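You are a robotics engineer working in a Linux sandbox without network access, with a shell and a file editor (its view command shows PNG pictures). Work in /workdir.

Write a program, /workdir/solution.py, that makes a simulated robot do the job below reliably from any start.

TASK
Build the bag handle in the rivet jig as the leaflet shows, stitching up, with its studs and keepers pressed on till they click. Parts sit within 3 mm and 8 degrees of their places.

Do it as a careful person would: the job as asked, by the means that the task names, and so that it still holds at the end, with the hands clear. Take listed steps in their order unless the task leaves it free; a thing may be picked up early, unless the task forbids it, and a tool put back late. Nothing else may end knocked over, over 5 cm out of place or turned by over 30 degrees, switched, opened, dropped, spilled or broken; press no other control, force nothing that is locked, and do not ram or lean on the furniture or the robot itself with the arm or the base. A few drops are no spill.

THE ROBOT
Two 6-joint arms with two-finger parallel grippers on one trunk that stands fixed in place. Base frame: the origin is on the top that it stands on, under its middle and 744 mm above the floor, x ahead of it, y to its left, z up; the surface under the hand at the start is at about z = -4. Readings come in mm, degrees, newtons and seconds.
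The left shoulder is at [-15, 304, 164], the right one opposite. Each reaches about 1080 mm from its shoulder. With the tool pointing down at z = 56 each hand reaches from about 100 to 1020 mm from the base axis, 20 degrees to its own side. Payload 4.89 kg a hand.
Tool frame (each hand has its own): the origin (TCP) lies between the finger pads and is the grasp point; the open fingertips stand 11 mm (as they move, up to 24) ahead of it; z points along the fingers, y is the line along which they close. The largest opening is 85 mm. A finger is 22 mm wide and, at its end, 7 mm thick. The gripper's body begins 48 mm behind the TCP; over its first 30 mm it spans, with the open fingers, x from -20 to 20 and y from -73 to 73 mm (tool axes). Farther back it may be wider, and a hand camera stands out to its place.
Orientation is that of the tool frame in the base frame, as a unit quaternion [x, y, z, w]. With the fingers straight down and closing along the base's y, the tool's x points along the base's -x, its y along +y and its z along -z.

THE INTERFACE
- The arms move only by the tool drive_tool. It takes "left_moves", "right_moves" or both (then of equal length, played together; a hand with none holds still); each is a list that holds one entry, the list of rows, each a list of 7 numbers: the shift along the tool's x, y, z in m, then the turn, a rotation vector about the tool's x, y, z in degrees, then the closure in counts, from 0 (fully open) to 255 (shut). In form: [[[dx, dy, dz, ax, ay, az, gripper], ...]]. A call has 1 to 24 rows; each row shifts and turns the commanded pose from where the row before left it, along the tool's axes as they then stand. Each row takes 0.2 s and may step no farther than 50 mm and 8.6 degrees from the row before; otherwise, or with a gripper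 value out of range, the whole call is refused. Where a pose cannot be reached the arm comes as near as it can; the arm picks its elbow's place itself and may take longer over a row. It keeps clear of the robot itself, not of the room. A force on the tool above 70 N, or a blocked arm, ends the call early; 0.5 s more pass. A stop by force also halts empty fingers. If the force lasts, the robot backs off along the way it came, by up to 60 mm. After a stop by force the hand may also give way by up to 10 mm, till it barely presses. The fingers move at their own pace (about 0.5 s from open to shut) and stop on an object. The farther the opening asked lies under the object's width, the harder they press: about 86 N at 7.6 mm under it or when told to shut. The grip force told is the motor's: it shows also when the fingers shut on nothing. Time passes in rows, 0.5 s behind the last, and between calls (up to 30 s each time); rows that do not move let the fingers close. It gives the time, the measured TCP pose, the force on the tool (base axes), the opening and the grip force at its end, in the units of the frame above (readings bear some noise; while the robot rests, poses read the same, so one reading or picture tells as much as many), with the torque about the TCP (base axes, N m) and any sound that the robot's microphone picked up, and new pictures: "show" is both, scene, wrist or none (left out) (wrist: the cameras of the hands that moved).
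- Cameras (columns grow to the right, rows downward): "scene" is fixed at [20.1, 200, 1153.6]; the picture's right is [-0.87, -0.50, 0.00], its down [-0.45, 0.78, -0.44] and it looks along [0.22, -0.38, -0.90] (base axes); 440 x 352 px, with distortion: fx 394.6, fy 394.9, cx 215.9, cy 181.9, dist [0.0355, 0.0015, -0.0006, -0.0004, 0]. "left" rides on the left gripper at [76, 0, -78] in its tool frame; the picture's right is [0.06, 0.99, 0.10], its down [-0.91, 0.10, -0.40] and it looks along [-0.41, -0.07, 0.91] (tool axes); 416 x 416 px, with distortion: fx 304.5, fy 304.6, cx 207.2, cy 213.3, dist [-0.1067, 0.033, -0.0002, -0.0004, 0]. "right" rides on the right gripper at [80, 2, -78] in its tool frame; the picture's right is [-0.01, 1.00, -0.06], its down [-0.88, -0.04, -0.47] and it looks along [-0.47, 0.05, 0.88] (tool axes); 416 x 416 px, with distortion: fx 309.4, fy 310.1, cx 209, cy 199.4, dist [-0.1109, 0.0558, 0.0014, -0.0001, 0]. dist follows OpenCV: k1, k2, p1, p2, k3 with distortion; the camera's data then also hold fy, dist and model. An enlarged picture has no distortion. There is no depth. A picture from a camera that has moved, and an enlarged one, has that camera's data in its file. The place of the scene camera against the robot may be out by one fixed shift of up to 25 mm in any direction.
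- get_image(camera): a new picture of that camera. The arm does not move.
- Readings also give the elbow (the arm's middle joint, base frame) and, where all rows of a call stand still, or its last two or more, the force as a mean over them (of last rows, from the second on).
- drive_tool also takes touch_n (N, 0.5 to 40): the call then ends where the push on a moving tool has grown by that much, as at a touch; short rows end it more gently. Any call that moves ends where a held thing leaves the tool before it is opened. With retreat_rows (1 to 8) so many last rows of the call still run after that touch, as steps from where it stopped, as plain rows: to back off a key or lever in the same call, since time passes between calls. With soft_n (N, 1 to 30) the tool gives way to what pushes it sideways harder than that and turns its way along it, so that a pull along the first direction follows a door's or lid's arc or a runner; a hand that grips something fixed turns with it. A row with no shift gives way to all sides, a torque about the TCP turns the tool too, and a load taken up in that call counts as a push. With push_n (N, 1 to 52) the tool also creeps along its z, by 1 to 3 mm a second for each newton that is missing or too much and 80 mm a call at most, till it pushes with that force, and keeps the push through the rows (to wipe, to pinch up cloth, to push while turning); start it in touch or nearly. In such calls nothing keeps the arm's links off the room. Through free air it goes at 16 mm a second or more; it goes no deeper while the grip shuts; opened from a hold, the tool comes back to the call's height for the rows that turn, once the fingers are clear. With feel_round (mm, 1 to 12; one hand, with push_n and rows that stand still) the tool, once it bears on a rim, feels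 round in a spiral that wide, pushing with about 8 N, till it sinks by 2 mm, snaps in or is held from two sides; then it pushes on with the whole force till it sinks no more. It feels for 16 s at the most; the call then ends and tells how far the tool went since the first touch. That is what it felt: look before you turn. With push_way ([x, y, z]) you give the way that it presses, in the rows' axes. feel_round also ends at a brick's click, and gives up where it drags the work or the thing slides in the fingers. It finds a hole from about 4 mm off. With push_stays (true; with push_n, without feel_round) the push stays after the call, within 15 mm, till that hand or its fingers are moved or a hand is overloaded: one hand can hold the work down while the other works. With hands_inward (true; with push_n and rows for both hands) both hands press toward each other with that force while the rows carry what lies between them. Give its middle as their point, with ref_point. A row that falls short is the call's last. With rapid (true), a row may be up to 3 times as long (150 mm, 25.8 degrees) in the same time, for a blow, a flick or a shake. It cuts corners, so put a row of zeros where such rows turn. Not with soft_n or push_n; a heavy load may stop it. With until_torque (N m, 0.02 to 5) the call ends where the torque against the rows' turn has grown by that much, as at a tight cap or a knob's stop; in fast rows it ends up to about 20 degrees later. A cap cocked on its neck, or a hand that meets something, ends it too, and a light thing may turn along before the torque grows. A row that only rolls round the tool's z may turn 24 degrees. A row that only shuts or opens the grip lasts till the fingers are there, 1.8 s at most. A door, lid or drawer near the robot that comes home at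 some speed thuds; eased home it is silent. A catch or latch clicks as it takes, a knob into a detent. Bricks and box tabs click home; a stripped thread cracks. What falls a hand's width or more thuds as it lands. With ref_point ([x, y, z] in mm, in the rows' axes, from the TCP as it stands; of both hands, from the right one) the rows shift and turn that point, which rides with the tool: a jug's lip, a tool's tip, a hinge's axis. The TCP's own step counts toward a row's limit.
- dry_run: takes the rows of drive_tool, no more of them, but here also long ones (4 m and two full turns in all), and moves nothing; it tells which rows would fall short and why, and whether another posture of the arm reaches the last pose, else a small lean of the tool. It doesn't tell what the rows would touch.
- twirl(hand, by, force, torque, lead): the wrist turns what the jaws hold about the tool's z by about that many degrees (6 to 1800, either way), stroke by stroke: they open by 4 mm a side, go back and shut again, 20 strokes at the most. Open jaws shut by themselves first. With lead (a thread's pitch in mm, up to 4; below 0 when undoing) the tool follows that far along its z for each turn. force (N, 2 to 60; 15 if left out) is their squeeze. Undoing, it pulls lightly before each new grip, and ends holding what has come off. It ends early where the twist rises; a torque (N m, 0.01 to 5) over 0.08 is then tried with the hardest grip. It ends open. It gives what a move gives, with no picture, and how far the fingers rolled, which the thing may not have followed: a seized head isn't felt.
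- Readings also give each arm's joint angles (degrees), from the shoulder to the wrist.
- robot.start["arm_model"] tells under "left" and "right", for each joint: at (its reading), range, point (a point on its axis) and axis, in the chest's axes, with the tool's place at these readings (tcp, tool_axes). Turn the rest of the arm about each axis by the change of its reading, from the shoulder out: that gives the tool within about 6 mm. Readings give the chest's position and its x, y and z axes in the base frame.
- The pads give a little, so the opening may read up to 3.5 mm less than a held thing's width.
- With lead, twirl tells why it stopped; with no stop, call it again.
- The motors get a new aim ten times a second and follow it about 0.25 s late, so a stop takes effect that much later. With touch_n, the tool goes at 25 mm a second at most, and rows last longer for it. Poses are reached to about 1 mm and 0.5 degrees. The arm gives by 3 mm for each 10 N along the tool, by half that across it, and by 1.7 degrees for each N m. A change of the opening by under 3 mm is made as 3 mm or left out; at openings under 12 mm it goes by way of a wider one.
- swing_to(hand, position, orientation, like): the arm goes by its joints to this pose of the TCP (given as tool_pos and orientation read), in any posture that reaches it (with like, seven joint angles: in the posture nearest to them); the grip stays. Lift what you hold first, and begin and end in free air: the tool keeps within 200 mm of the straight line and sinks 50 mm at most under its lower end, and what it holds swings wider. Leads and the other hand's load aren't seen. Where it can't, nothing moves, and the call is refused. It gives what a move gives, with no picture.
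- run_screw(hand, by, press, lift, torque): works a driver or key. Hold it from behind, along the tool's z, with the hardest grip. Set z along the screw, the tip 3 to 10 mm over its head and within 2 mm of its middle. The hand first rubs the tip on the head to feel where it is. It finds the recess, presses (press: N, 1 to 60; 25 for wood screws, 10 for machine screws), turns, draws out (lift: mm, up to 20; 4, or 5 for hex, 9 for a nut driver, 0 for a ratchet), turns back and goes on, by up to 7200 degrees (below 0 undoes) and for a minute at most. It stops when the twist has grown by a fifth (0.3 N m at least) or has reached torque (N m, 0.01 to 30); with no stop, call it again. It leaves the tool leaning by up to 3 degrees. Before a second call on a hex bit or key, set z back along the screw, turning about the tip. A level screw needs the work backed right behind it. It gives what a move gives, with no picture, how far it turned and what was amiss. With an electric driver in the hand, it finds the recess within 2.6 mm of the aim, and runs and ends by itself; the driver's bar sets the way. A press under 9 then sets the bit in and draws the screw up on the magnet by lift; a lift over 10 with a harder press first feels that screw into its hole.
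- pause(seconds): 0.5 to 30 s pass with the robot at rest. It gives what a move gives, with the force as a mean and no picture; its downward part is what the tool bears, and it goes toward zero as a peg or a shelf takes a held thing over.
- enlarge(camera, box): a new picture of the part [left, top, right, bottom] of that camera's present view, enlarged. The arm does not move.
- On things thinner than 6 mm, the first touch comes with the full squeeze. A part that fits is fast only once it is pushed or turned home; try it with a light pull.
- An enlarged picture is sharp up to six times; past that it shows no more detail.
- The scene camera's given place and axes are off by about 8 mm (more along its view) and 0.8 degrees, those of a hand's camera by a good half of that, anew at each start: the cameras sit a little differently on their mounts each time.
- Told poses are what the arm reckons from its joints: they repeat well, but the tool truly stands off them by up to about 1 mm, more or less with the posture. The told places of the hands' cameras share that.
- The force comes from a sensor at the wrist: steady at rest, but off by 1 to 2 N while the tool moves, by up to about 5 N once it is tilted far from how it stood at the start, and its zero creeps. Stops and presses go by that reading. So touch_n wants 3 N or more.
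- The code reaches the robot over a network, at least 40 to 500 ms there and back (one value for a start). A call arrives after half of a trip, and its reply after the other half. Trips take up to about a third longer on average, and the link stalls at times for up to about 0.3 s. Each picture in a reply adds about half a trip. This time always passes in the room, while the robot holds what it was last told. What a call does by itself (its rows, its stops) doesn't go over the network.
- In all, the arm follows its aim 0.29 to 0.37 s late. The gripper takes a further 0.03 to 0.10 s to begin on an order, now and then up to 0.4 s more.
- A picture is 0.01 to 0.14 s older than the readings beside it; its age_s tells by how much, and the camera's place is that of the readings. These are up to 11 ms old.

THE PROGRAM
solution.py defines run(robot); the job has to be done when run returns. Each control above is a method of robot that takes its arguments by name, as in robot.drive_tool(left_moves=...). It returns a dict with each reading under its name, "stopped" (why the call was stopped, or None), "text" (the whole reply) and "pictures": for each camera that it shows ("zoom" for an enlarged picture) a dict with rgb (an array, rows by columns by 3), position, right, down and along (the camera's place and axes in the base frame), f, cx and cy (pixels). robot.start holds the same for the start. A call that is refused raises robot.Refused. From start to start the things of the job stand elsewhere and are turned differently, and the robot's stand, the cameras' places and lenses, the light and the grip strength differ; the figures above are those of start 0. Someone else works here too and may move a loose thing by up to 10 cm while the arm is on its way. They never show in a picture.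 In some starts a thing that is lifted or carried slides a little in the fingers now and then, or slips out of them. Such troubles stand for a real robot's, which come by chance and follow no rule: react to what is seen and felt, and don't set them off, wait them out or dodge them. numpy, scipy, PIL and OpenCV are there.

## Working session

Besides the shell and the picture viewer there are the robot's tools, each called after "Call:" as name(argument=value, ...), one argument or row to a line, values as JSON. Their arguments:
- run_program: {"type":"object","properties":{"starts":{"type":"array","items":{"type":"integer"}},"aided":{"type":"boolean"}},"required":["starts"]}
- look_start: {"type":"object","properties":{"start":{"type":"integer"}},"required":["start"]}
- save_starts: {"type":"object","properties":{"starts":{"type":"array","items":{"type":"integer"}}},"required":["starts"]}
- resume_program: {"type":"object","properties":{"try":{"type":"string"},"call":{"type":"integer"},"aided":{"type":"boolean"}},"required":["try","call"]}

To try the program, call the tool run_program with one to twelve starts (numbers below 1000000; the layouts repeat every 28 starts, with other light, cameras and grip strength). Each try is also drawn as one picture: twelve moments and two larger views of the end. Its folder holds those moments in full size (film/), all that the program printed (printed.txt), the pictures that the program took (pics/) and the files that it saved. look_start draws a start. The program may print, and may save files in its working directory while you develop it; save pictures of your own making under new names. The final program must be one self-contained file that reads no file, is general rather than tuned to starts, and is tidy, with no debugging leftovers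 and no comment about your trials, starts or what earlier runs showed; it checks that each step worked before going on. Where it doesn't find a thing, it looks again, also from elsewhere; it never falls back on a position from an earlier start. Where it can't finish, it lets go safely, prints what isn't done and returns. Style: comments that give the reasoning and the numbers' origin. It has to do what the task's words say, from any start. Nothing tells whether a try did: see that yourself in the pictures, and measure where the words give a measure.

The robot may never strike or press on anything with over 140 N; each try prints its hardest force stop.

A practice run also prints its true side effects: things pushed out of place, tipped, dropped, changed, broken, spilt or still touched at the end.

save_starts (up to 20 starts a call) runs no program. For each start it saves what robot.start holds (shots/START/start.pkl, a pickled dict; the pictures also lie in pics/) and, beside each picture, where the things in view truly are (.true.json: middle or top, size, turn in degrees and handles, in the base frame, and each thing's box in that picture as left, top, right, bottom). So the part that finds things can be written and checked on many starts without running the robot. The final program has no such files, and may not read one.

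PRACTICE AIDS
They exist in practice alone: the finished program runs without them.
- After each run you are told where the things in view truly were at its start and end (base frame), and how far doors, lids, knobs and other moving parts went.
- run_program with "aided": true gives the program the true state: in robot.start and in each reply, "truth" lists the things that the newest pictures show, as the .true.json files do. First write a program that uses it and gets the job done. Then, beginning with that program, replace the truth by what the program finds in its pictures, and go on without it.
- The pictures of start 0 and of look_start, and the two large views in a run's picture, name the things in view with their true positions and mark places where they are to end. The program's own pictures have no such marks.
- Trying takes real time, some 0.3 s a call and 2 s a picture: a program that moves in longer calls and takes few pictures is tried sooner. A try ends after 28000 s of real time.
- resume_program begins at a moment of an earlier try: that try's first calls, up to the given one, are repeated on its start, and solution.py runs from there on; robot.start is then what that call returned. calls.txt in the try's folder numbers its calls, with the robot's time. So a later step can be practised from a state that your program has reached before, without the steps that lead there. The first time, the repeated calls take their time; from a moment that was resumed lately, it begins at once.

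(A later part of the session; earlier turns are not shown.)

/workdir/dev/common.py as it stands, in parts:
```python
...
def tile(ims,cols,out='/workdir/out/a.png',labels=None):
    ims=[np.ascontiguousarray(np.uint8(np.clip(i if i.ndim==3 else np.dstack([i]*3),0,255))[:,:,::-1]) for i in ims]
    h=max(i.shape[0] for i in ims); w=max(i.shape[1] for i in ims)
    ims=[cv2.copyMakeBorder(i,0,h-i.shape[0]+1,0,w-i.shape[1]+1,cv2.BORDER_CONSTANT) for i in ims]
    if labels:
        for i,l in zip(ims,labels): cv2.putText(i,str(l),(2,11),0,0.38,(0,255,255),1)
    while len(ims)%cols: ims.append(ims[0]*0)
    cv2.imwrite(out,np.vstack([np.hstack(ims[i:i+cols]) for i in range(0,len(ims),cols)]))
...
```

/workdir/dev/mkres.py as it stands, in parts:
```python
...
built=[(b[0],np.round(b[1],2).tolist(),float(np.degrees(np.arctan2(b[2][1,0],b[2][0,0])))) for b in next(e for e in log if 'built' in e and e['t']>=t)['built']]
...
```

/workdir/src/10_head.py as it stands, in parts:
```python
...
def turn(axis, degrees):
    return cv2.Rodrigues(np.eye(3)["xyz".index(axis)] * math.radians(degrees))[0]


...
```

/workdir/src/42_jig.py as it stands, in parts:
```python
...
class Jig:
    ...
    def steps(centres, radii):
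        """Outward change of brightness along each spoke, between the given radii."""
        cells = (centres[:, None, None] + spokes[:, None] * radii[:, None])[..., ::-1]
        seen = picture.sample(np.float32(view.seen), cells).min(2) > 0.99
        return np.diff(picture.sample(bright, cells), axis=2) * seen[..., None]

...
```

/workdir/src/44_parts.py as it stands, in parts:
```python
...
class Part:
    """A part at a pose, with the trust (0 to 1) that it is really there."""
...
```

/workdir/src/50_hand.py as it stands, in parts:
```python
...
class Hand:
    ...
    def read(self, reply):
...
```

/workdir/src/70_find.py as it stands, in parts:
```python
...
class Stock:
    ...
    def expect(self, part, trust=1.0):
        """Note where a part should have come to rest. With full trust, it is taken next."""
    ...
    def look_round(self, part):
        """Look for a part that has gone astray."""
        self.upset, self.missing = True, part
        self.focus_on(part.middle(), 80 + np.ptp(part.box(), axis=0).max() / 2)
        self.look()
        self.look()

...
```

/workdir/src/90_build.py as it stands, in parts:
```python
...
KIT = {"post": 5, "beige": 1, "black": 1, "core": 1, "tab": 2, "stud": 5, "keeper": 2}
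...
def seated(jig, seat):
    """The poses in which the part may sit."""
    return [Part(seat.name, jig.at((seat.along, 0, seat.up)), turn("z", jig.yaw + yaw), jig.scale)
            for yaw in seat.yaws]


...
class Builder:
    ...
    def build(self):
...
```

View /workdir/runs/059_start276/film.png

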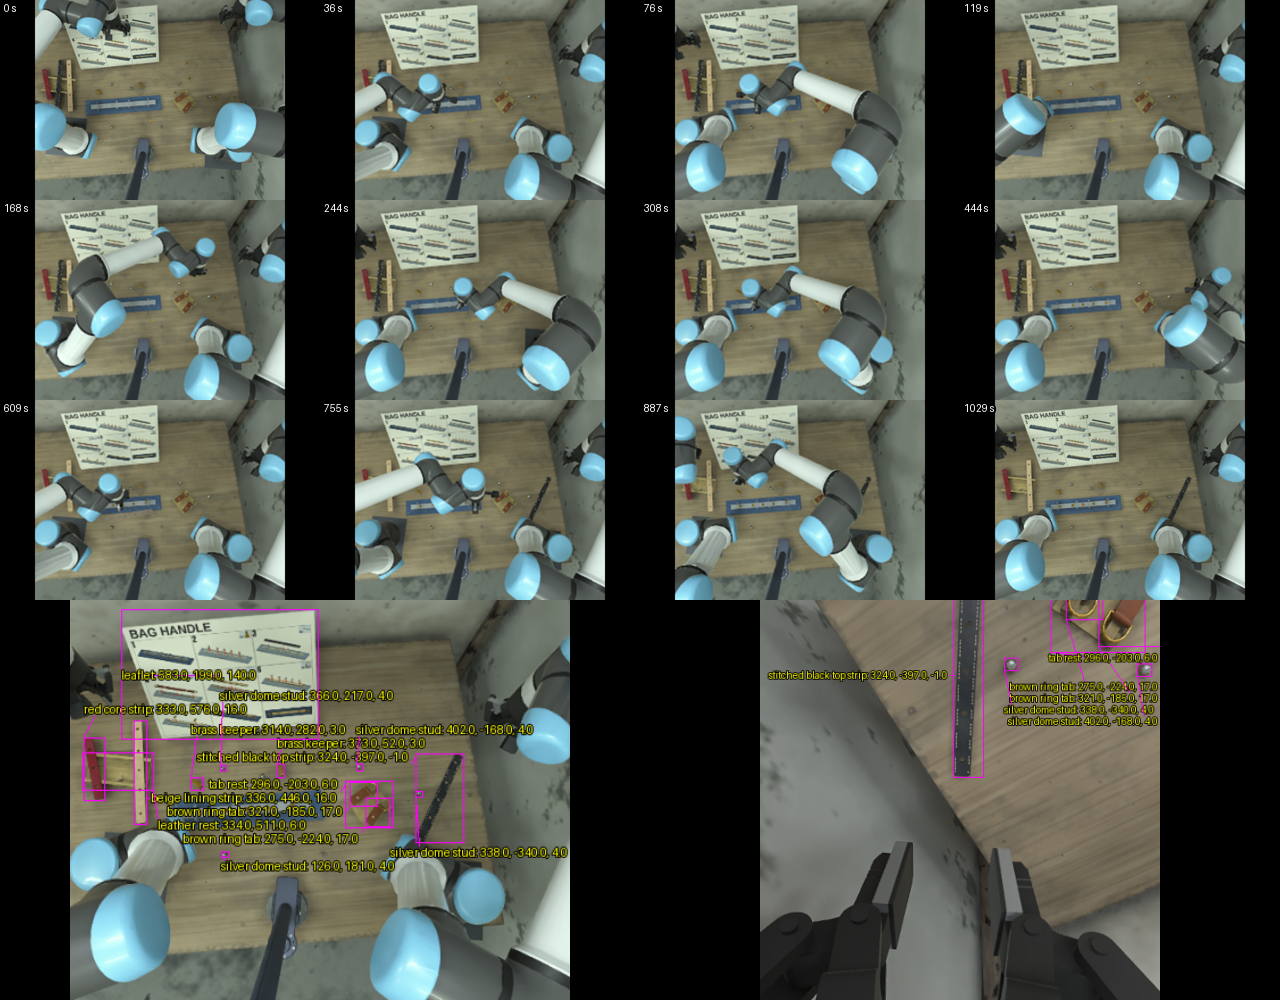

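```bash
cd /workdir && cat src/80_take.py
```

```text
# ---------------------------------------------------------------------------------------------
# Picking up and setting down
# ---------------------------------------------------------------------------------------------
Grasp = collections.namedtuple("Grasp", "hand grip yaw tilt roll")
APPROACH = 55.0  # the hand waits this far back from a grasp while it looks at the part
RELEASE = 8.0  # the fingers open by this much to let go
SEEN, CLEARLY_SEEN = 0.53, 0.72  # a true fit finds 0.6 to 1 of its edges, a false one about 0.3
DEPTH_DOUBT = 0.12  # depth hardly shows, so a cocked or raised fit has to be this much better
STEEP = 16  # a stud or post that was taken with more lean than this is gripped anew


def grasp_pose(part, grasp, stock):
    """A grasp's tool pose, the opening on the way there, and how far both pads pass its point."""
    grip, level = grasp.grip, turn("z", part.yaw) if part.lie else part.R
    R, width = aim(grasp.yaw, grasp.tilt, grasp.roll), grip.width * part.scale
    lying = part.seen_from(part.p, level)
    point = lying.at(grip.point)
    room = point[2] - lying.foot() - grip.z * part.scale
    # Tilted pads (22 mm wide) have to hold it nearer their low corner to reach 3 mm past the point.
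    sin, cos = abs(R[2, 0]) + 1e-6, -R[2, 2]
    to_corner = np.sign(grasp.tilt) * max(11 - (room - 3 * cos) / sin, 0)
    aside = np.clip(grip.shown + to_corner, -7.5, 7.5)
    past = (room - 11 * sin - aside * R[2, 0]) / cos
    p = part.p + level @ (point - aside * R[:, 0] + (past - fingertip(width)) * R[:, 2])
    bite, R = room - width / 2 * abs(R[2, 1]), level @ R
    opening = 2 * np.abs((part.at(np.vstack(part.kind.bodies)) - p) @ R[:, 1]).max() + grip.spare
    # On the handle the fingers must stop at the layer below, or they would lift it too. Elsewhere
    # they have to bear on the ground a little, or they would ride up on the leather's thin edge.
    # For metal they keep clear of the ground, and of the 2.2 mm flange of an upright post.
    ground = stock.ground([part.at(grip.point)])[0] - stock.jig.table
    sunk = grasp.hand.jig.table + ground - min(lowest_tip(p, R, width), lowest_tip(p, R, opening))
    if part.kind.holes:
        lift = max(sunk - 1.2 * (ground <= 2 * PLATE_TOP), 0)
    else:
        lift = max(sunk + 0.7 + 2.2 * (part.name == "post" and not part.lie), 0)
    return p + lift * UP, R, opening, bite - max(lift, sunk)


def lowest_tip(p, R, opening):
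    half = opening / 2 + 7
    return (corners((-11, 11), (-half, half), [fingertip(opening)]) @ R.T + p)[:, 2].min()


def pose_for(held, goal):
    """The tool pose that brings a held part to the goal."""
    R = goal.R @ held.R.T
    return goal.p - R @ held.p, R


def crowding(p, R, opening, neighbours):
    """0 if fingers and hand stay 5 mm off the neighbours; more, the nearer they come."""
    near = np.c_[(neighbours[:, :3] - p) @ R, neighbours[:, 3]]
    x, y, z, radius = near.T
    # The pads as boxes of 22 by 8 by 30 mm, and the rest of the hand as balls.
    outside = np.abs([x, np.abs(y) - opening / 2 - 4, z + 15 - fingertip(opening)]).T - (11, 4, 15)
    pads = np.linalg.norm(outside.clip(0), axis=1) + outside.max(1).clip(None, 0) - radius
    room = min(pads.min(), gap(np.delete(gripper_balls(round(opening)), (7, 10), 0), near))
    return 6 * max(5 - room, 0) + 30 * max(-room, 0)


def grasps(part, stock, failed):
    """Yields ways to take the part, the easiest first, each with where the other arm should be."""
    per_degree = 3 if part.kind.holes > 1 else 1  # a strip could pivot in a corner grip
    # Leaning sideways sets the pads askew: that is for a part which lies right beside an arm.
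    rolls = [0] if part.kind.round and not part.lie else [0, 8, -8, 14, -14]
    leans = sorted((per_degree * abs(tilt) + 4 * abs(roll), tilt, roll)
                   for tilt in range(-40, 41, 8) for roll in rolls)
    found, neighbours = [], stock.neighbours(part)
    for effort, tilt, roll in leans:
        while found and found[0][0] < effort:
            yield found.pop(0)[1:]
        for hand, grip in itertools.product(stock.place.hands, part.kind.lies[part.lie]):
            for yaw in () if grip.tilt and effort else grip.yaws:
                grasp = Grasp(hand, grip, yaw, grip.tilt + tilt, roll)
                p, R, opening, bite = grasp_pose(part, grasp, stock)
                cost, rest = hand.trouble([(p, R), (p - APPROACH * R[:, 2], R)], opening)
                if cost < np.inf:
                    cost += effort + grip.bother + crowding(p, R, opening, neighbours)
                    cost += 60 * max(1.5 - bite, 0)
                    # After a failure, lean otherwise; after several, close from other sides.
                    cost += sum(30 * (angle_between(R, old_R) < 15)
                                + 20 * (abs(R[:, 1] @ old_R[:, 1]) > 0.95)
                                for old_p, old_R in failed if apart(p, old_p) < 25)
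                    found.append((cost, grasp, rest))
        found.sort(key=lambda option: option[0])
    yield from (option[1:] for option in found)


def righting_trouble(hand, part, stock):
    grip = part.kind.lies[part.lie][0]
    return hand.trouble([grasp_pose(part, Grasp(hand, grip, 0, grip.tilt, 0), stock)[:2]])[0]


def fit_as_expected(view, part):
    """The fit of a part that lies the way it was sighted, some millimetres from that place."""
    strip, alike_all_round = part.kind.holes > 1, part.kind.round and not part.lie
    turns = range(-3, 4) if strip else [0] if alike_all_round else range(-15, 16, 3)
    level = turn("z", part.yaw)
    seed = view.search([part.turned(turn("z", angle) @ part.R) for angle in turns],
                       level.T[:2], (45, 6) if strip else (9, 9))[0]
    return view.refine(seed, level, (9, 9, 3 if part.kind.holes else 0.3, 0.05, 0.05,
                                     9 if len(turns) > 1 else 0.05))


def fit_as_stray(view, part, levels):
    """The best fits of a part that may have been moved or have fallen, and lie on any face."""
    kind = part.kind
    if kind.holes > 1:
        ways = list(itertools.product(range(-4, 5, 2), range(-12, 13, 4)))
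    elif kind.holes:
        ways = list(itertools.product(range(0, 360, 9), (-20, -10, 0, 10, 20)))
    else:
        ways = [(yaw, lie) for lie in kind.lies for yaw in (
            range(0, 360, 15) if lie % 180 else [0] if kind.round else range(-90, 90, 12))]
    poses = [part.turned(turn("z", part.yaw + yaw) @ turn("y", lie)) for yaw, lie in ways]
    if kind.holes:
        poses += [part.turned(turn("z", part.yaw + yaw) @ turn("x", lean))
                  for yaw, lie in ways if not lie for lean in (-48, -34, -20, 20, 34, 48)]
    poses = [pose.moved((level - pose.foot()) * UP) for pose in poses for level in levels]
    seeds = view.search(poses, turn("z", part.yaw).T[:2], (45 if kind.holes > 1 else 20, 20))
    if not kind.holes:  # give each face its chance
        seeds = [seed for lie in kind.lies
                 for seed in [seed for seed in seeds if seed.lie == lie][:32 // len(kind.lies)]]

    def fitted(seed):
        rolled = 8 if seed.name == "stud" and seed.lie else 1
        doubt, fit = (9, 9, 3, 3, 4, 9) if kind.holes else (9, 9, 0.6, 1, rolled, 9), seed
        for _ in range(4):  # the seeds are coarse, and each round moves them by a millimetre or so
            fit = view.refine(fit, turn("z", seed.yaw), doubt, prior=seed)
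        return fit

    return map(fitted, seeds[:12 if kind.holes else 32])


def inspect(hand, part, stock, stray):
    """The part as a close-up of its sighting shows it."""
    def judged(fit):
        fit.trust -= stock.oddness(fit)
        # The steel jig's bar, pockets and guides have much the same outlines as the parts.
        if fit.kind.holes:
            overturned = fit.name == "black" and dyed(view.picture, fit, "flesh")
            coloured = dyed(view.picture, fit, fit.name) or overturned and not stock.plain_at(fit.p)
        else:
            coloured = fit.name == "stud" or not hand.jig.covers(fit.p) or view.brassy(fit)
        if not (coloured and (fit.kind.holes > 1 or view.picture.shows(fit.middle(), 15))):
            fit.trust = 0.0
        # A stud's sides mirror the table and may not show. The surer signs are the rims of its
        # base, which make up a third of its edges, or else the glint on its dome.
        if fit.name == "stud" and view.facing(fit) < -SHOWS_RIMS:
            fit.trust += fit.trust - 2 / 3
        elif fit.name == "stud":
            fit.trust += 0.1 * (not fit.lie) - 0.2 * (not view.glinting(fit))
        return fit

    def merit(fit):
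        """Among so many poses one is bound to fit a little better than the expected by chance."""
        return (fit.trust + 0.06 * (fit is found) + 0.15 * (not (stray or fit.lie))
                - DEPTH_DOUBT * (fit.lie == COCKED or fit.propped))

    view = Edges(keep("hover", hand.zoom(part.box(22 if stray else 14)), part=(part.name, part.p, part.R, part.scale), stray=stray, built=[(b.name, b.p, b.R, b.scale) for b in stock.built.values()]), part)
    found = judged(fit_as_expected(view, part))
    first = found.trust
    if stray or found.trust < CLEARLY_SEEN:
        found = max(found, *map(judged, fit_as_stray(view, part, stock.levels(part))), key=merit)
    if part.kind.holes > 1:  # a strip also fits fairly well one hole farther on
        found = max(found, *(judged(fit_as_expected(view, found.moved(shift * found.R[:, 0])))
                             for shift in (-80, 80)), key=merit)
    if part.name == "stud" and view.glinting(found):  # however it lies, it is there
        found.trust += 0.15
    LOG[-1]["fit"] = (found.name, found.p, found.R, found.scale, found.trust)
    note("inspect", len(LOG) - 1, part.name, found.p, found.p - part.p, "yaw", wrap(found.yaw - part.yaw), "slant", found.slant, "trust", first, found.trust, "stray" * stray)
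    return found


def look_in_hand(hand):
    """Update the pose of the held part, which may have slid in the pads. Returns the picture."""
    part = hand.held.moved(hand.p, hand.R)
    view = Edges(keep("held", hand.zoom(part.box(8)), part=(part.name, part.p, part.R, part.scale)), part)
    askew = 0.3 + 40 * abs(hand.held.R[1, 2])  # the pads may have pulled it square
    found = view.refine(part, hand.R, (1, 1, 0.5, askew, 1.5 if part.kind.holes else 0.4, 0.5))
    first = found.trust
    if found.trust < CLEARLY_SEEN:
        pivot = hand.p + (fingertip(hand.opening) - 3) * hand.R[:, 2]
        swung = [part.seen_from(pivot, hand.R).moved(pivot, hand.R @ turn("y", angle))
                 for angle in range(-15, 16, 3)]
        slid = [view.refine(seed, hand.R, (3, 1, 1.5, askew, 5, 0.5), prior=part)
                for seed in view.search(swung, hand.R.T[::2], (7, 3))[:5]]
        found = max(found, *slid, key=lambda fit: fit.trust + 0.08 * (fit is found))
    LOG[-1]["fit"] = (found.name, found.p, found.R, found.scale, found.trust)
    found = found.seen_from(hand.p, hand.R)
    note("held", len(LOG) - 1, found.p, found.p - hand.held.p, Rotation.from_matrix(found.R @ hand.held.R.T).as_rotvec(degrees=True), "trust", first, found.trust, "w", hand.opening)
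    if found.trust > SEEN:
        hand.hold(found)
    return view.picture


def let_go(hand):
    hand.hold(None)
    hand.squeeze(hand.opening + RELEASE)
    hand.back_off(24, pace=7)


def way_out(part, point, stock):
    """The way to slide a part that cannot be gripped: off what props it, or away from the jig."""
    if part.propped:
        return heading(bearing(part.R[:, 2]))
    if stock.jig.covers(point, 35):
        return stock.jig.outward(point)
    # What else hems it in is not known, so any way is tried that keeps off the table's edges.
    return heading(bearing(stock.jig.middle - point) + stock.dice.uniform(-90, 90))


def slide_clear(hand, part, point, stock):
    """Slide a part a little way, under the shut fingertips. Returns it as it should then lie."""
    shift, R = 25 * way_out(part, point, stock), aim(bearing(-hand.R[:, 0]))
    hand.back_off(15, pace=7)
    hand.drive([(point + shift / 6 + (fingertip(0) + 40) * UP, R)], 5, 0, rest=3)
    touched = hand.drive([(hand.p - 46 * UP, R)], 2, touch_n=4)
    if touched and hand.p[2] - fingertip(0) < point[2] + 12:
        hand.drive([(hand.p + shift, R)], 1.5, push_n=5)  # slowly, to follow it if it sinks
    note("DRAG", hand.p - point, hand.force)
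    return part.moved(shift)


class Picker:
    """Takes loose parts from the table, and puts them back."""

    def __init__(self, place, stock):
        self.place, self.stock = place, stock
        self.hand = place.left  # the hand that last went for a part
        self.vacated = []  # parts as they lay before they were taken: these places are free
        self.failed = []  # tool poses at which a grasp did not yield a part ready to be fitted

    def hover(self, part, goals):
        """Bring a hand over the part. Returns a grasp that also suits one of the goals, or None."""
        for grasp, rest in itertools.islice(grasps(part, self.stock, self.failed), 80):
            hand, (p, R, opening, _) = grasp.hand, grasp_pose(part, grasp, self.stock)
            suits = self.regrips(part, grasp) or any(
                hand.trouble([pose_for(part.seen_from(p, R), goal)])[0] < 40 for goal in goals)
            # At 34 mm the camera sees past the fingers.
            if suits and hand.other.park(rest) \
                    and hand.travel(p - APPROACH * R[:, 2], R, max(opening, 34), then=[(p, R)]):
                note("hover", part.name, round(part.trust, 2), part.p, hand.name, grasp.grip.point[0], grasp.grip.width, grasp.grip.shown, tuple(map(int, grasp[2:])), "t", hand.reply["t"])
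                self.hand = hand
                return grasp
        note("no grasp", part.name, part.p)
        return None

    def regrips(self, part, grasp):
        """Whether a part taken like this is first set down where it can be taken better."""
        askew = abs(grasp.tilt) > STEEP or grasp.roll
        return not grasp.grip.final or askew and not part.kind.holes and any(
            apart(free.p, part.p) > 60 and not free.kind.holes for free in self.vacated)

    def examine(self, sighting, goals):
        """The sighted part, seen from close by, and a grasp for it; None for what there is not."""
        part, stray = sighting, sighting in self.stock.strays
        for _ in range(4):  # a part that lies otherwise than sighted needs another grasp
            grasp = self.hover(part, goals) or self.hand.park() and self.hover(part, goals)
            if not grasp:
                return part, None
            expected, part = part, inspect(grasp.hand, part, self.stock, stray)
            if part.trust < SEEN:
                break
            if np.linalg.norm(part.p - expected.p) < 15 and angle_between(part.R, expected.R) < 20 \
                    and grasp.hand.feasible([grasp_pose(part, grasp, self.stock)[:2]]):
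                return part, grasp
            stray |= bool(part.lie)
        return None, None

    def find(self, name, goals):
        """A part of this kind and a grasp, with that hand right over it."""
        out_of_reach = []
        for _ in range(25):
            sighting = self.stock.best(name)
            part, grasp = self.examine(sighting, goals)
            if grasp:
                self.stock.sightings += out_of_reach  # they may yet suit another seat
                return part, grasp
            if part:
                out_of_reach.append(sighting)
                continue
            if sighting.trust < 1:  # it was not merely expected there: something looks like it
                self.stock.refuted.append(sighting)
            if sighting.trust > 0.6 and sighting not in self.stock.strays:
                self.stock.look_round(sighting)  # someone may have moved it
        raise Failed(f"no {KINDS[name].title} was found within reach")

    def misses(self, point):
        """How many grasps have come to nothing at about this place."""
        return sum(apart(point, old) < 25 for old, _ in self.failed)

    def grip(self, part, grasp):
        """Close on the part and lift it."""
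        hand, width = grasp.hand, grasp.grip.width * part.scale
        p, R, opening, _ = grasp_pose(part, grasp, self.stock)
        point = part.at(grasp.grip.point)
        slidable = part.foot() < hand.jig.table + PLATE_TOP + 5 and not on_robot(point)
        if part.propped and slidable:
            raise Mishap(slide_clear(hand, part, point, self.stock), "leaned against something")
        self.failed.append((p, R))
        touched = (hand.drive([(p - 18 * R[:, 2], R)], 5, opening, rest=1, touch_n=8)
                   or hand.drive([(p, R)], 5, touch_n=6))
        if touched: note("  bumped", hand.p - p, hand.force)
        # A touch near the end is the ground under the part; a tab's height is known least well.
        short = np.linalg.norm(hand.p - p) > (7 if part.name == "tab" else 3.8)
        if not short:
            hand.clasp(width)
        note("  grip", hand.p - p, "w", hand.opening - width, hand.reply[hand.name + "_grip_force"], hand.force)
        askew = abs(hand.opening - width) > (1.3 if grasp.grip.final else 4)
        if short or askew or not hand.gripping:
            # There is only one way to grip a strip; for the other parts three are tried.
            hemmed_in = part.kind.holes > 1 and hand.jig.covers(point, 35) or self.misses(p) > 2
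            if hemmed_in and slidable:
                hand.squeeze(opening)
                part = slide_clear(hand, part, point, self.stock)
            elif short and touched:
                self.stock.note_bump(hand, part)
            raise Mishap(part, "could not be got between the fingers")
        if grasp.grip.final:
            self.failed.pop()
        held = part.seen_from(hand.p, hand.R)
        hand.hold(held.moved((0, -held.at(grasp.grip.point)[1], 0)))  # closing centres it
        hand.rise(8, pace=4)
        hand.drive([(p + 40 * UP - 27 * R[:, 2], R)], shift=20)

    def take(self, name, goals):
        """Pick up a part of this kind, the right way up. Returns the hand that holds it."""
        for regrips in range(10):
            part, grasp = self.find(name, goals)
            self.stock.forget(part)
            self.grip(part, grasp)
            on_jig = grasp.hand.jig.covers(part.box(), 10).any()
            if not on_jig and (grasp.grip.final or not self.vacated):
                self.vacated.append(part)
            if grasp.grip.final and regrips or not self.regrips(part, grasp):
                return grasp.hand
            # Righted to within 10 degrees, a part drops onto its foot, and from less of a height.
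            righted = min(grasp.tilt + part.slant - 10, RIGHTING[1])
            self.set_down(grasp.hand.held.R.T if part.kind.holes
                          else aim(0, righted) if grasp.grip.tilt else grasp.hand.R)
        raise Failed(f"the {KINDS[name].title} could not be stood upright")

    def turn_over(self):
        """Pass the held strip to the other hand, which takes it from its other face."""
        giver, taker, dice = self.hand, self.hand.other, self.stock.dice
        over = giver.held.turned(giver.held.R @ turn("x", 180))
        grips = [grip._replace(z=-5, spare=20) for grip in over.kind.lies[0][:3]
                 if np.linalg.norm(over.at(grip.point)) > 65]
        options = []
        for _ in range(12000):  # few poses suit both arms, so many are tried, high over the table
            p = dice.uniform((150, -300, 200), (550, 300, 600))
            R = Rotation.from_quat(dice.normal(size=4)).as_matrix()
            offer, after = giver.posture(p, R), giver.posture(p - 90 * R[:, 2], R)
            if giver.at_ease(offer, None) and giver.at_ease(after, None):
                offer.body = giver.body(offer)
                grasp = Grasp(taker, grips[dice.integers(len(grips))], dice.choice(ALONG), 0, 0)
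                p, R, *_ = grasp_pose(over.moved(p, R), grasp, self.stock)
                wait = taker.posture(p - 70 * R[:, 2], R)
                if taker.at_ease(wait, offer) and taker.at_ease(taker.posture(p, R), None):
                    cost, rest = giver.trouble([(offer.p, offer.R)])
                    cost += p[2] / 20 + sum(abs(arm.numbers[4] - 90) for arm in (offer, wait)) / 5
                    options.append((cost, rest, offer, after, grasp, wait, p))
        note("turn over", len(options))
        options.sort(key=lambda option: option[0])
        for cost, rest, offer, after, grasp, wait, p in options:
            if cost < np.inf and taker.park(rest) \
                    and giver.travel(offer.p, offer.R, then=[(after.p, after.R)]) \
                    and taker.travel(wait.p, wait.R, 45, then=[(p, wait.R)]):
                part = over.moved(giver.p, giver.R)
                p, R, *_ = grasp_pose(part, grasp, self.stock)
                touched = taker.drive([(p, R)], 5, rest=1, touch_n=8)
                if not touched:
                    taker.clasp(giver.opening)
                note("  handover", offer.numbers, wait.numbers, touched, taker.opening, taker.force, giver.force)
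                if not touched and taker.gripping:
                    let_go(giver)
                    giver.back_off(50, pace=20)
                    taker.hold(part.seen_from(taker.p, taker.R))
                    self.hand = taker
                    return
                taker.drive([(wait.p, wait.R)], 10, 45)

    def free_places(self, lean):
        """Poses, turned from `lean` about the vertical, that lay the held part where one lay."""
        hand, held = self.hand, self.hand.held
        neighbours, options = self.stock.neighbours(), []
        for free in self.vacated:
            if free.kind.holes == held.kind.holes:
                # Laid the other way round, a tab would be tipped off its rest by its ring.
                yaws = {0: ANY_YAW, 1: [0]}.get(held.kind.holes, ALONG)
            else:  # a tab also finds room between the rails on which a strip lay
                yaws = ACROSS if held.name == "tab" and free.kind.holes else []
            # Near the jig both hands reach it from all sides, if nothing seems to lie close by.
            room = flat_gap(free.balls(), np.vstack([neighbours, MAST[:2]]))
            drawback = apart(free.p, hand.jig.middle) / 20 + max(80 - room, 0) / 3 + 60 * (room < 5)
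            for yaw in np.add(free.yaw, yaws):
                R = turn("z", yaw) @ lean
                load = held.moved(np.zeros(3), R)
                p = at_height(free.middle() - load.middle(),
                              free.foot() - min(load.foot(), lowest_tip(0, R, hand.opening)))
                cost, rest = hand.trouble([(p, R), (p + APPROACH * UP, R)])
                cost += drawback + crowding(p, R, 45, neighbours)
                if load.slant > 45:  # it has yet to be righted, which takes room on one side
                    cost += min(100, *(righting_trouble(either, load.moved(p), self.stock)
                                       for either in self.place.hands))
                if cost < np.inf:
                    options.append((cost, rest, p, R))
        return [option[1:] for option in sorted(options, key=lambda option: option[0])[:30]]

    def set_down(self, lean):
        """Put the held part down at a free place or, if there is none, right where the hand is."""
        def arrive():
            return any(hand.other.park(rest) and hand.travel(p + APPROACH * UP, R, then=[(p, R)])
                       for rest, p, R in self.free_places(lean))

        hand, held = self.hand, self.hand.held
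        if not (arrive() or hand.p[2] > hand.jig.table + 150 and hand.park() and arrive()
                or hand.can_descend(hand.jig.table + 25)):
            raise Failed(f"the {held.kind.title} cannot be put down")
        hand.drive([(at_height(hand.p, hand.jig.table + 10), hand.R)], 3, touch_n=4)
        part = held.moved(hand.p, hand.R)
        note("set down", part.name, part.p, part.slant, hand.reply["t"])
        let_go(hand)
        self.stock.expect(part)
        self.stock.focus_on(part.p, 80)
```

```bash
cd /workdir && cat > /tmp/seq.py <<'E'
exec(open('/workdir/dev/common.py').read())
run=sys.argv[1]; t0,t1=float(sys.argv[2]),float(sys.argv[3]); S=int(sys.argv[4]) if len(sys.argv)>4 else 250
fs=sorted(glob.glob(f'/workdir/runs/{run}/pics/*.json'),key=lambda f:int(os.path.basename(f).split('_')[0]))
fs=[f for f in fs if not os.path.basename(f).startswith('000') and 'true' not in f]
ts=[(int(l.split()[0]),float(l.split()[1])) for l in open(f'/workdir/runs/{run}/calls.txt') if 'get_image' in l or 'enlarge' in l]
print(len(fs),len(ts))
ims=[];lab=[]
for f,(c,t) in zip(fs,ts):
    if t0<=t<=t1:
        ims.append(cv2.resize(cv2.imread(f[:-5]+'.png')[...,::-1],(S,S),interpolation=cv2.INTER_AREA)); lab.append(f"{os.path.basename(f)[:5]} c{c} {t:.0f}")
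n=1500//S
tile(ims[:n*6],n,labels=lab[:n*6]); print(len(ims))
E
python3 /tmp/seq.py 059_start276 560 830
```

```text
129 129
33
```

View /workdir/out/a.png

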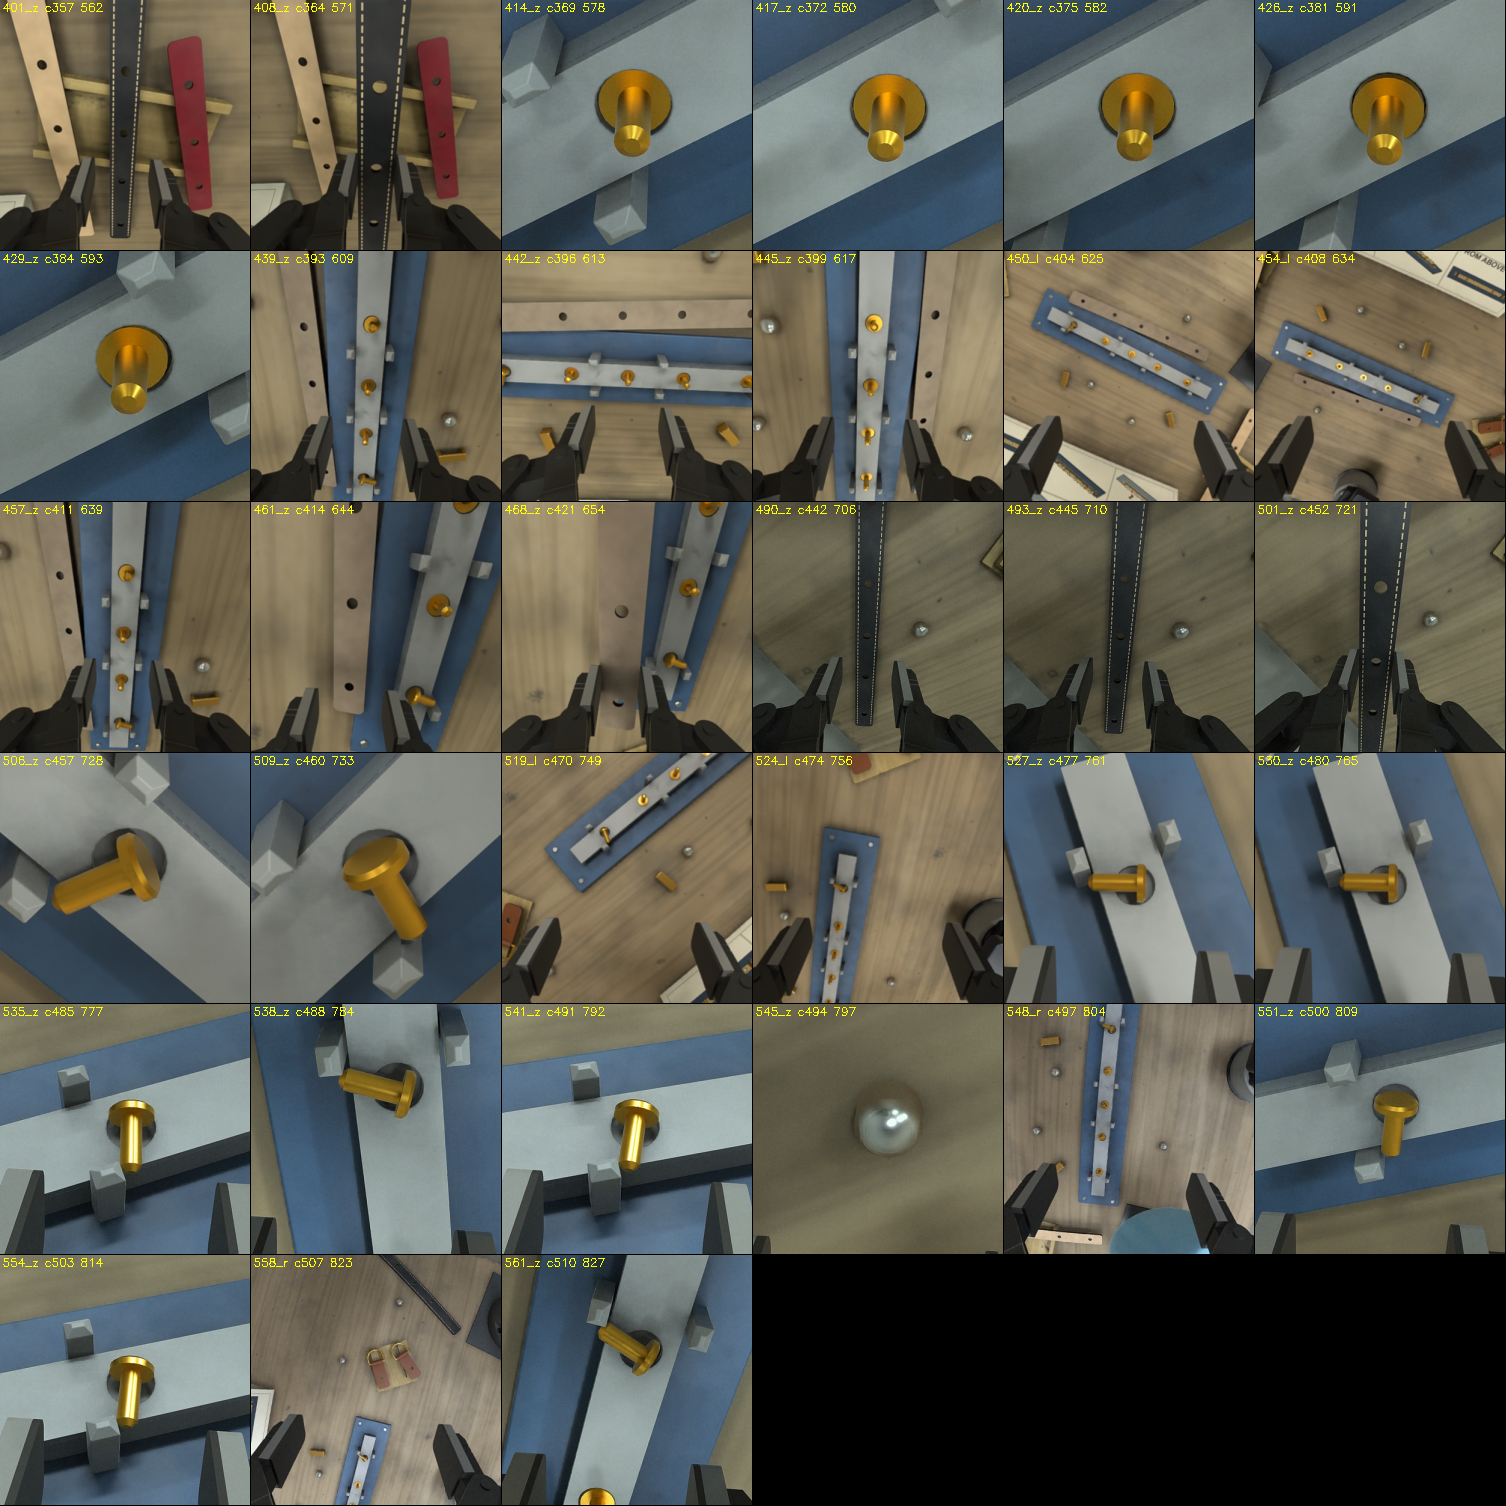

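```bash
cd /workdir && sed -n 460,476p runs/059_start276/calls.txt; cat > dev/x_276.py <<'E'
def go(builder):
    s = builder.stock
    ends = [seated(s.jig, builder.steps[i])[0] for i in (0, 4)]
    lost = 0 if ends[0].p[1] < ends[1].p[1] else 4
    for i, seat in enumerate(builder.steps[:5]):
        if i != lost:
            s.built[seat] = seated(s.jig, seat)[0]
        KIT[seat.name] -= 1
    post = seated(s.jig, builder.steps[lost])[0]
    builder.picker.vacated = [Part("post", np.array([400, -50, s.jig.table]), turn("z", 0), s.jig.scale)]
    s.look_round(post)
    s.expect(post)
    builder.steps = builder.steps[:5]
    s.survey = lambda kit: None
    builder.build()
E
grep -n -m3 "^view" runs/060_start276/notes.txt; python3 dev/mkres.py 060_start276 60 dev/x_276.py && dev/mk.sh dev/main_r.py; grep -n "COCKED" src/*.py | head -20; cat src/44_parts.py
```

```text
460 732.6 s enlarge
461 733.0 s dry_run
462 736.1 s drive_tool
463 740.8 s drive_tool
464 741.7 s drive_tool
465 743.1 s drive_tool
466 743.5 s dry_run
467 746.8 s drive_tool
468 746.9 s dry_run
469 748.6 s drive_tool
470 748.8 s get_image
471 749.3 s dry_run
472 754.8 s drive_tool
473 756.3 s drive_tool
474 756.4 s get_image
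475 758.2 s dry_run
476 760.7 s drive_tool
11:view 23 right [316.56 -17.37 310.78] 912 t 94.4
12:view 24 right [271.67 243.21 320.89] 807 t 103.8
13:view 25 left [332.08 510.65 310.33] 676 t 117.8
call 50 built 0
src/44_parts.py:55:COCKED = 14  # the lean of a post that has one side up on its pocket's rim
src/44_parts.py:64:                  COCKED: metal(5.8, ANY_YAW, 12, z=7, final=False),
src/80_take.py:158:                - DEPTH_DOUBT * (fit.lie == COCKED or fit.propped))
src/90_build.py:116:        doubts = {0: (3, 3, 0.7, 0.5, 0.5, 2), COCKED: (3, 3, 0.7, 3, 3, 2)}
src/90_build.py:117:        poses = [goal.turned(turn("z", yaw) @ turn("y", COCKED)).moved(POCKET_DEPTH / 2 * UP)
# ---------------------------------------------------------------------------------------------
# The parts
# ---------------------------------------------------------------------------------------------
def lathe(*profile):
    """Corners of a round body, from (radius, height) pairs."""
    return np.array([radius * heading(angle) + z * UP
                     for radius, z in profile for angle in range(0, 360, 10)])


def leather(title, start, end, holes, places, *other_grips):
    """A piece of the 25 mm wide leather, whose ends are rounded."""
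    slab = np.vstack([lathe((5, 0), (5, LEATHER))[::3] + centre
                      for centre in corners((start + 5, end - 5), (-7.5, 7.5), [0])])
    rims = [(lathe((HOLE_RADIUS, LEATHER)) + (x, 0, 0), 1) for x in holes]
    grips = [Grip(25, ALONG, (x, 0, 3), -2, abs(x) / 3) for x in places]
    return Kind(title, [slab], rims, {0: [*grips, *other_grips]}, len(holes))


def metal(width, yaws, height, z=0, bother=0, shown=0, final=True):
    """A grip, and the same with either edge of the pads, for where there is little room."""
    return [Grip(width, yaws, (0, 0, height), z, bother + 20 * (aside != shown), aside, 0, final)
            for aside in (shown, 7, -7)]


def toppled(width, height, yaws, other_width, other_yaws, other_places=(0,)):
    """Grips that right a fallen part, and others that merely move it to where there is room."""
    righting = [Grip(width, yaws, (0, 0, height), 0, less, 0, RIGHTING[0] + less, False)
                for less in (0, 10, 20)]
    others = [grip._replace(point=(0, y, height)) for y in other_places
              for grip in metal(other_width, other_yaws, height, bother=95, final=False)]
    return righting + metal(width, ALONG, height, bother=70, final=False) + others


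# A part's frame has its origin under its middle (a tab's: under its hole) and x along the handle.
# A grip meets `width` round `point` with the hand turned by one of `yaws` and leaning by `tilt`.
# The fingertips end `z` over the ground, and the point lies `shown` mm toward the camera in the
# pads. `bother` ranks the grips; only in a `final` one can the part be fitted. The fingers come
# down `spare` mm wider than the part.
Grip = collections.namedtuple("Grip", "width yaws point z bother shown tilt final spare",
                              defaults=(0, 0, True, 11))
# A kind's convex pieces, the rims that show from above (1) or below (-1), and its grips for each
# way in which it can lie: a turn about its y axis in degrees, 0 being upright.
Kind = collections.namedtuple("Kind", "title bodies rims lies holes round", defaults=(0, False))
LEATHER, HOLE_RADIUS = 3.5, 3.7
# The least and most brightness, warmth and redness of the leather in a close-up, against the jig's
# grey steel. The stitched strip is black on its stitched face only; its other face is bare flesh.
DYES = {"beige": ((-0.8, 0.24, 0.03), (1, 0.75, 0.3)),
        "core": ((-2, 0.4, 0.42), (0, 2, 2)),
        "tab": ((-2, 0.3, 0.22), (-0.1, 1.5, 0.8)),
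        "black": ((-3, -0.2, -0.12), (-0.5, 0.13, 0.12)),
        "flesh": ((-1.1, 0.13, 0), (0.3, 0.44, 0.2))}
RING = corners((30, 66), (-19, 19), (-3, 8))  # the box round a tab's ring and its loop
ALONG, ACROSS, ANY_YAW = (0, 180), (90, 270), range(0, 360, 20)
RIGHTING = (-60, 40)  # the hand can lean this far before its plug or its camera nears the table
COCKED = 14  # the lean of a post that has one side up on its pocket's rim
STRIP_GRIPS = (0, 75, -75, 100, -100)  # clear of the rest's rails and of the jig's guides
DOME = [(7.5 * x, 6.2 + 6.3 * y) for x, y, _ in map(heading, range(0, 90, 12))]
KINDS = {
    # A fallen post rests on its flange and its tip; only the flange stands high enough to grip.
    "post": Kind("rivet post",
                 [lathe((6.4, 0), (6.5, 2.2)), lathe((2.9, 2.2), (2.9, 17.1), (1.5, 19.2))],
                 [(lathe((1.5, 19.2))[::2], 1)],
                 {0: metal(5.8, ANY_YAW, 10, z=4, shown=4),
                  COCKED: metal(5.8, ANY_YAW, 12, z=7, final=False),
                  104: toppled(13, 1, [0], 13, (35, 145, 215, 325))}, round=True),
    # A fallen stud comes to rest anywhere on its dome.
    "stud": Kind("dome stud", [lathe((7.5, 0), *DOME)],
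                 [(lathe((4.1, 0)), -1), (lathe((7.5, 0)), -1)],
                 {0: metal(15, ANY_YAW, 5, z=0.7), 180: toppled(15, 3.5, ANY_YAW, 15, ANY_YAW),
                  **dict.fromkeys(range(90, 180, 15), toppled(15, 3.5, [0], 14, ANY_YAW))},
                 round=True),
    # Held across, a keeper cannot be pushed home: the fingers would meet the handle first. On its
    # side it is held across at a leg, for in the middle a pad would pass between the legs.
    "keeper": Kind("keeper", [np.vstack([corners((-5.8, 5.8), (-15.8, 15.8), (9, 11)),
                                         corners((-5.2, 5.2), (-15.2, 15.2), [11.6])]),
                              corners((-5.8, 5.8), (-15.8, -13.2), (0, 9)),
                              corners((-5.8, 5.8), (13.2, 15.8), (0, 9))], [],
                   {0: metal(32, ALONG, 8, z=3) + metal(12, ACROSS, 10, 6.5, 45, final=False),
                    90: toppled(32, 6, [0], 11.6, ACROSS, (-14, 14)),
                    180: toppled(32, 6, ALONG, 12, ACROSS)}),
    # A tab is held where the fingers pass the outer guides. If it has fallen alongside something,
    # it is first fetched lengthwise, with one finger in its ring.
    "tab": leather("ring tab", -22, 37.5, [0], [-8],
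                   Grip(59.5, ACROSS, (7.75, 0, 3), -2, 60, final=False, spare=4.5)),
    "core": leather("core strip", -90, 90, POCKETS[1:4], STRIP_GRIPS[:3]),
    "beige": leather("beige strip", -145, 145, POCKETS, STRIP_GRIPS),
    "black": leather("stitched strip", -145, 145, POCKETS, STRIP_GRIPS),
}


class Part:
    """A part at a pose, with the trust (0 to 1) that it is really there."""

    def __init__(self, name, p, R, scale, trust=1.0):
        self.name, self.p, self.R, self.scale, self.trust = name, p, R, scale, trust
        self.kind, self.yaw = KINDS[name], bearing(R[:, 1]) - 90
        self.slant = math.degrees(math.acos(np.clip(R[2, 2], -1, 1)))
        self.lie = min(self.kind.lies, key=lambda lie: abs(lie - self.slant))
        # Leather with one long edge up on something: the jig's plate alone makes it lean by 0.3.
        self.propped = bool(self.kind.holes) and abs(R[2, 1]) > 0.2

    def at(self, points):
        return self.p + self.scale * np.asarray(points) @ self.R.T

    def moved(self, p, R=np.eye(3)):
        """The same part in the frame in which its present frame has the pose (p, R)."""
        return Part(self.name, p + R @ self.p, R @ self.R, self.scale, self.trust)

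    def seen_from(self, p, R):
        return self.moved(-p @ R, R.T)

    def bounds(self):
        points = np.vstack(self.kind.bodies)
        return points.min(0), points.max(0)

    def middle(self):
        return self.at(np.mean(self.bounds(), 0))

    def foot(self):
        return self.at(np.vstack(self.kind.bodies))[:, 2].min()

    def turned(self, R):
        """The part with another orientation, its middle staying where it is."""
        turned = Part(self.name, self.p, R, self.scale, self.trust)
        return turned.moved(self.middle() - turned.middle())

    def box(self, spare=0.0):
        low, high = self.bounds()
        return self.at(corners(*zip(low - (spare, spare, 0), high + (spare, spare, 0))))

    def balls(self):
        """Balls that fill it, in rows along its length."""
        low, high = self.bounds()
        radius = max(min(high - low) / 2, 5)
        spans = [np.linspace(-half, half, math.ceil(half / 7.5) + 1)
                 for half in ((high - low) / 2 - radius).clip(0)]
        centres = (low + high) / 2 + corners(*spans)
        if self.name == "tab":  # and its ring
            centres = np.vstack([centres, corners((36, 43, 50), (-15, 15), [3]),
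                                 corners([58], (-7, 7), [3])])
        return np.c_[self.at(centres), np.full(len(centres), radius * self.scale)]
```

Call:
resume_program(
  try="059_start276",
  call=469,
)

```text
start 276: the program ran to its end; ended at 844 s after 63 calls; force stops 0; side effects: none; picture: runs/063_start276/film.png
truly, at the start (base frame, mm): stitched black top strip middle [333.0, 507.0, 16.0], turned -174.0 degrees; red core strip middle [333.0, 576.0, 16.0], turned 22.0 degrees; beige lining strip middle [336.0, 446.0, 16.0], turned 12.0 degrees; brown ring tab middle [275.0, -224.0, 17.0], turned -31.0 degrees; brown ring tab middle [321.0, -185.0, 17.0], turned -49.0 degrees; brass rivet post middle [533.0, -207.0, 7.0], turned 129.0 degrees; brass rivet post middle [438.0, -225.0, 7.0], turned 4.0 degrees; brass keeper middle [373.0, 52.0, 3.0], turned 109.0 degrees; brass keeper middle [314.0, 282.0, 3.0], turned 144.0 degrees; silver dome stud middle [338.0, -340.0, 4.0], turned 17.0 degrees; silver dome stud middle [366.0, 217.0, 4.0], turned 135.0 degrees; silver dome stud middle [126.0, 181.0, 4.0], turned 122.0 degrees; silver dome stud middle [402.0, -168.0, 4.0], turned 178.0 degrees; leaflet middle [583.0, 199.0, 140.0], turned -79.0 degrees
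truly, at the end (base frame, mm): stitched black top strip middle [324.0, -397.0, -1.0], turned -24.0 degrees; red core strip middle [333.0, 576.0, 16.0], turned 22.0 degrees; beige lining strip middle [336.0, 446.0, 16.0], turned 12.0 degrees; brown ring tab middle [275.0, -224.0, 17.0], turned -31.0 degrees; brown ring tab middle [321.0, -185.0, 17.0], turned -49.0 degrees; brass rivet post middle [259.0, 77.0, 27.0], turned -151.0 degrees; brass rivet post middle [230.0, 256.0, 27.0], turned 177.0 degrees; brass rivet post middle [250.0, 133.0, 27.0], turned 44.0 degrees; brass rivet post middle [270.0, 10.0, 27.0], turned -130.0 degrees; brass rivet post middle [242.0, 189.0, 27.0], turned -46.0 degrees; brass keeper middle [373.0, 52.0, 3.0], turned 109.0 degrees; brass keeper middle [314.0, 282.0, 3.0], turned 144.0 degrees; silver dome stud middle [366.0, 217.0, 4.0], turned 135.0 degrees; silver dome stud middle [351.0, 101.0, 4.0], turned -151.0 degrees; silver dome stud middle [126.0, 181.0, 4.0], turned 122.0 degrees; tab rest middle [296.0, -203.0, 6.0], turned -49.0 degrees
done 843
```

```bash
cd /workdir && head -50 runs/063_start276/notes.txt | cut -c1-170
```

```text
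rests [25, 0, 60, -60, 100, -100, 140, -140]
rests [25, 0, 60, -60]
view 0 left [312.15  10.47 180.79] 1046 t 751.8
view 1 left [219.03  89.16 201.02] 1000 t 755.3
hover post 1.0 [270.21  10.73  17.28] left 0 5.8 -7 (180, 0, 0) t 759.9
inspect 2 post [267.73  11.36  24.41] [-2.48  0.63  7.13] yaw -115.75 slant 103.84 trust 0.42 0.78 stray
hover post 0.78 [267.73  11.36  24.41] right 0 13 0 (0, -60, 0) t 772.8
inspect 3 post [266.27  11.04  24.34] [-1.46 -0.32 -0.06] yaw 6.96 slant 103.84 trust 0.56 0.56 stray
  grip [-0.77  0.03  0.58] w -0.29 13.6 [2.2 0.7 4.6]
   >> 792.9 stopped in row 21 (right hand): touch
set down post [399.42 -49.14   8.91] 10.1 792.9
hover post 1.0 [398.78 -49.34  -0.83] right 0 5.8 0 (0, 0, 0) t 798.5
inspect 4 post [400.83 -48.71  -2.27] [ 2.05  0.63 -1.45] yaw -2.36 slant 0.28 trust 0.47 0.89 stray
  grip [ 0.08 -0.11 -0.09] w -0.12 17.7 [-0.1  0.2  0.7]
   >> 813.7 stopped in row 20 (right hand): touch
set down post [400.03 -49.89  -2.47] 1.1 813.7
hover post 1.0 [400.16 -49.76  -2.43] right 0 5.8 4 (20, 0, 0) t 818.0
inspect 5 post [400.23 -49.72  -2.39] [0.06 0.03 0.04] yaw -0.0 slant 0.0 trust 0.91 0.91 stray
  grip [0.62 0.27 0.14] w -0.12 12.8 [-0.5 -0.1  1. ]
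held 6 [ 4.37 -0.31 28.22] [-0.14 -0.27  0.1 ] [-0.02 -0.11 -0.  ] trust 0.84 0.84 w 5.9
carry post -120.0 yaw -39.93 cost 20.02 20.02
held 7 [ 4.47 -0.52 28.39] [ 0.1  -0.21  0.17] [-0.01 -0.14 -0.  ] trust 0.95 0.95 w 5.9
PLACE post [ 0.18  0.25 -0.63] [-0.5 -0.2  3.5]
   >> 839.5 the right tool went since the first touch: [0.2, -1.0, -0.6] | stopped in row 1 (right hand): it sank and bears again, or is held from two sides
  felt [ 0.38 -0.35 -1.43] [0.2 0.4 0.6]
check 8 post [ 0.48  0.05 -0.25] turn 0.08 0.08 trust 0.76
```

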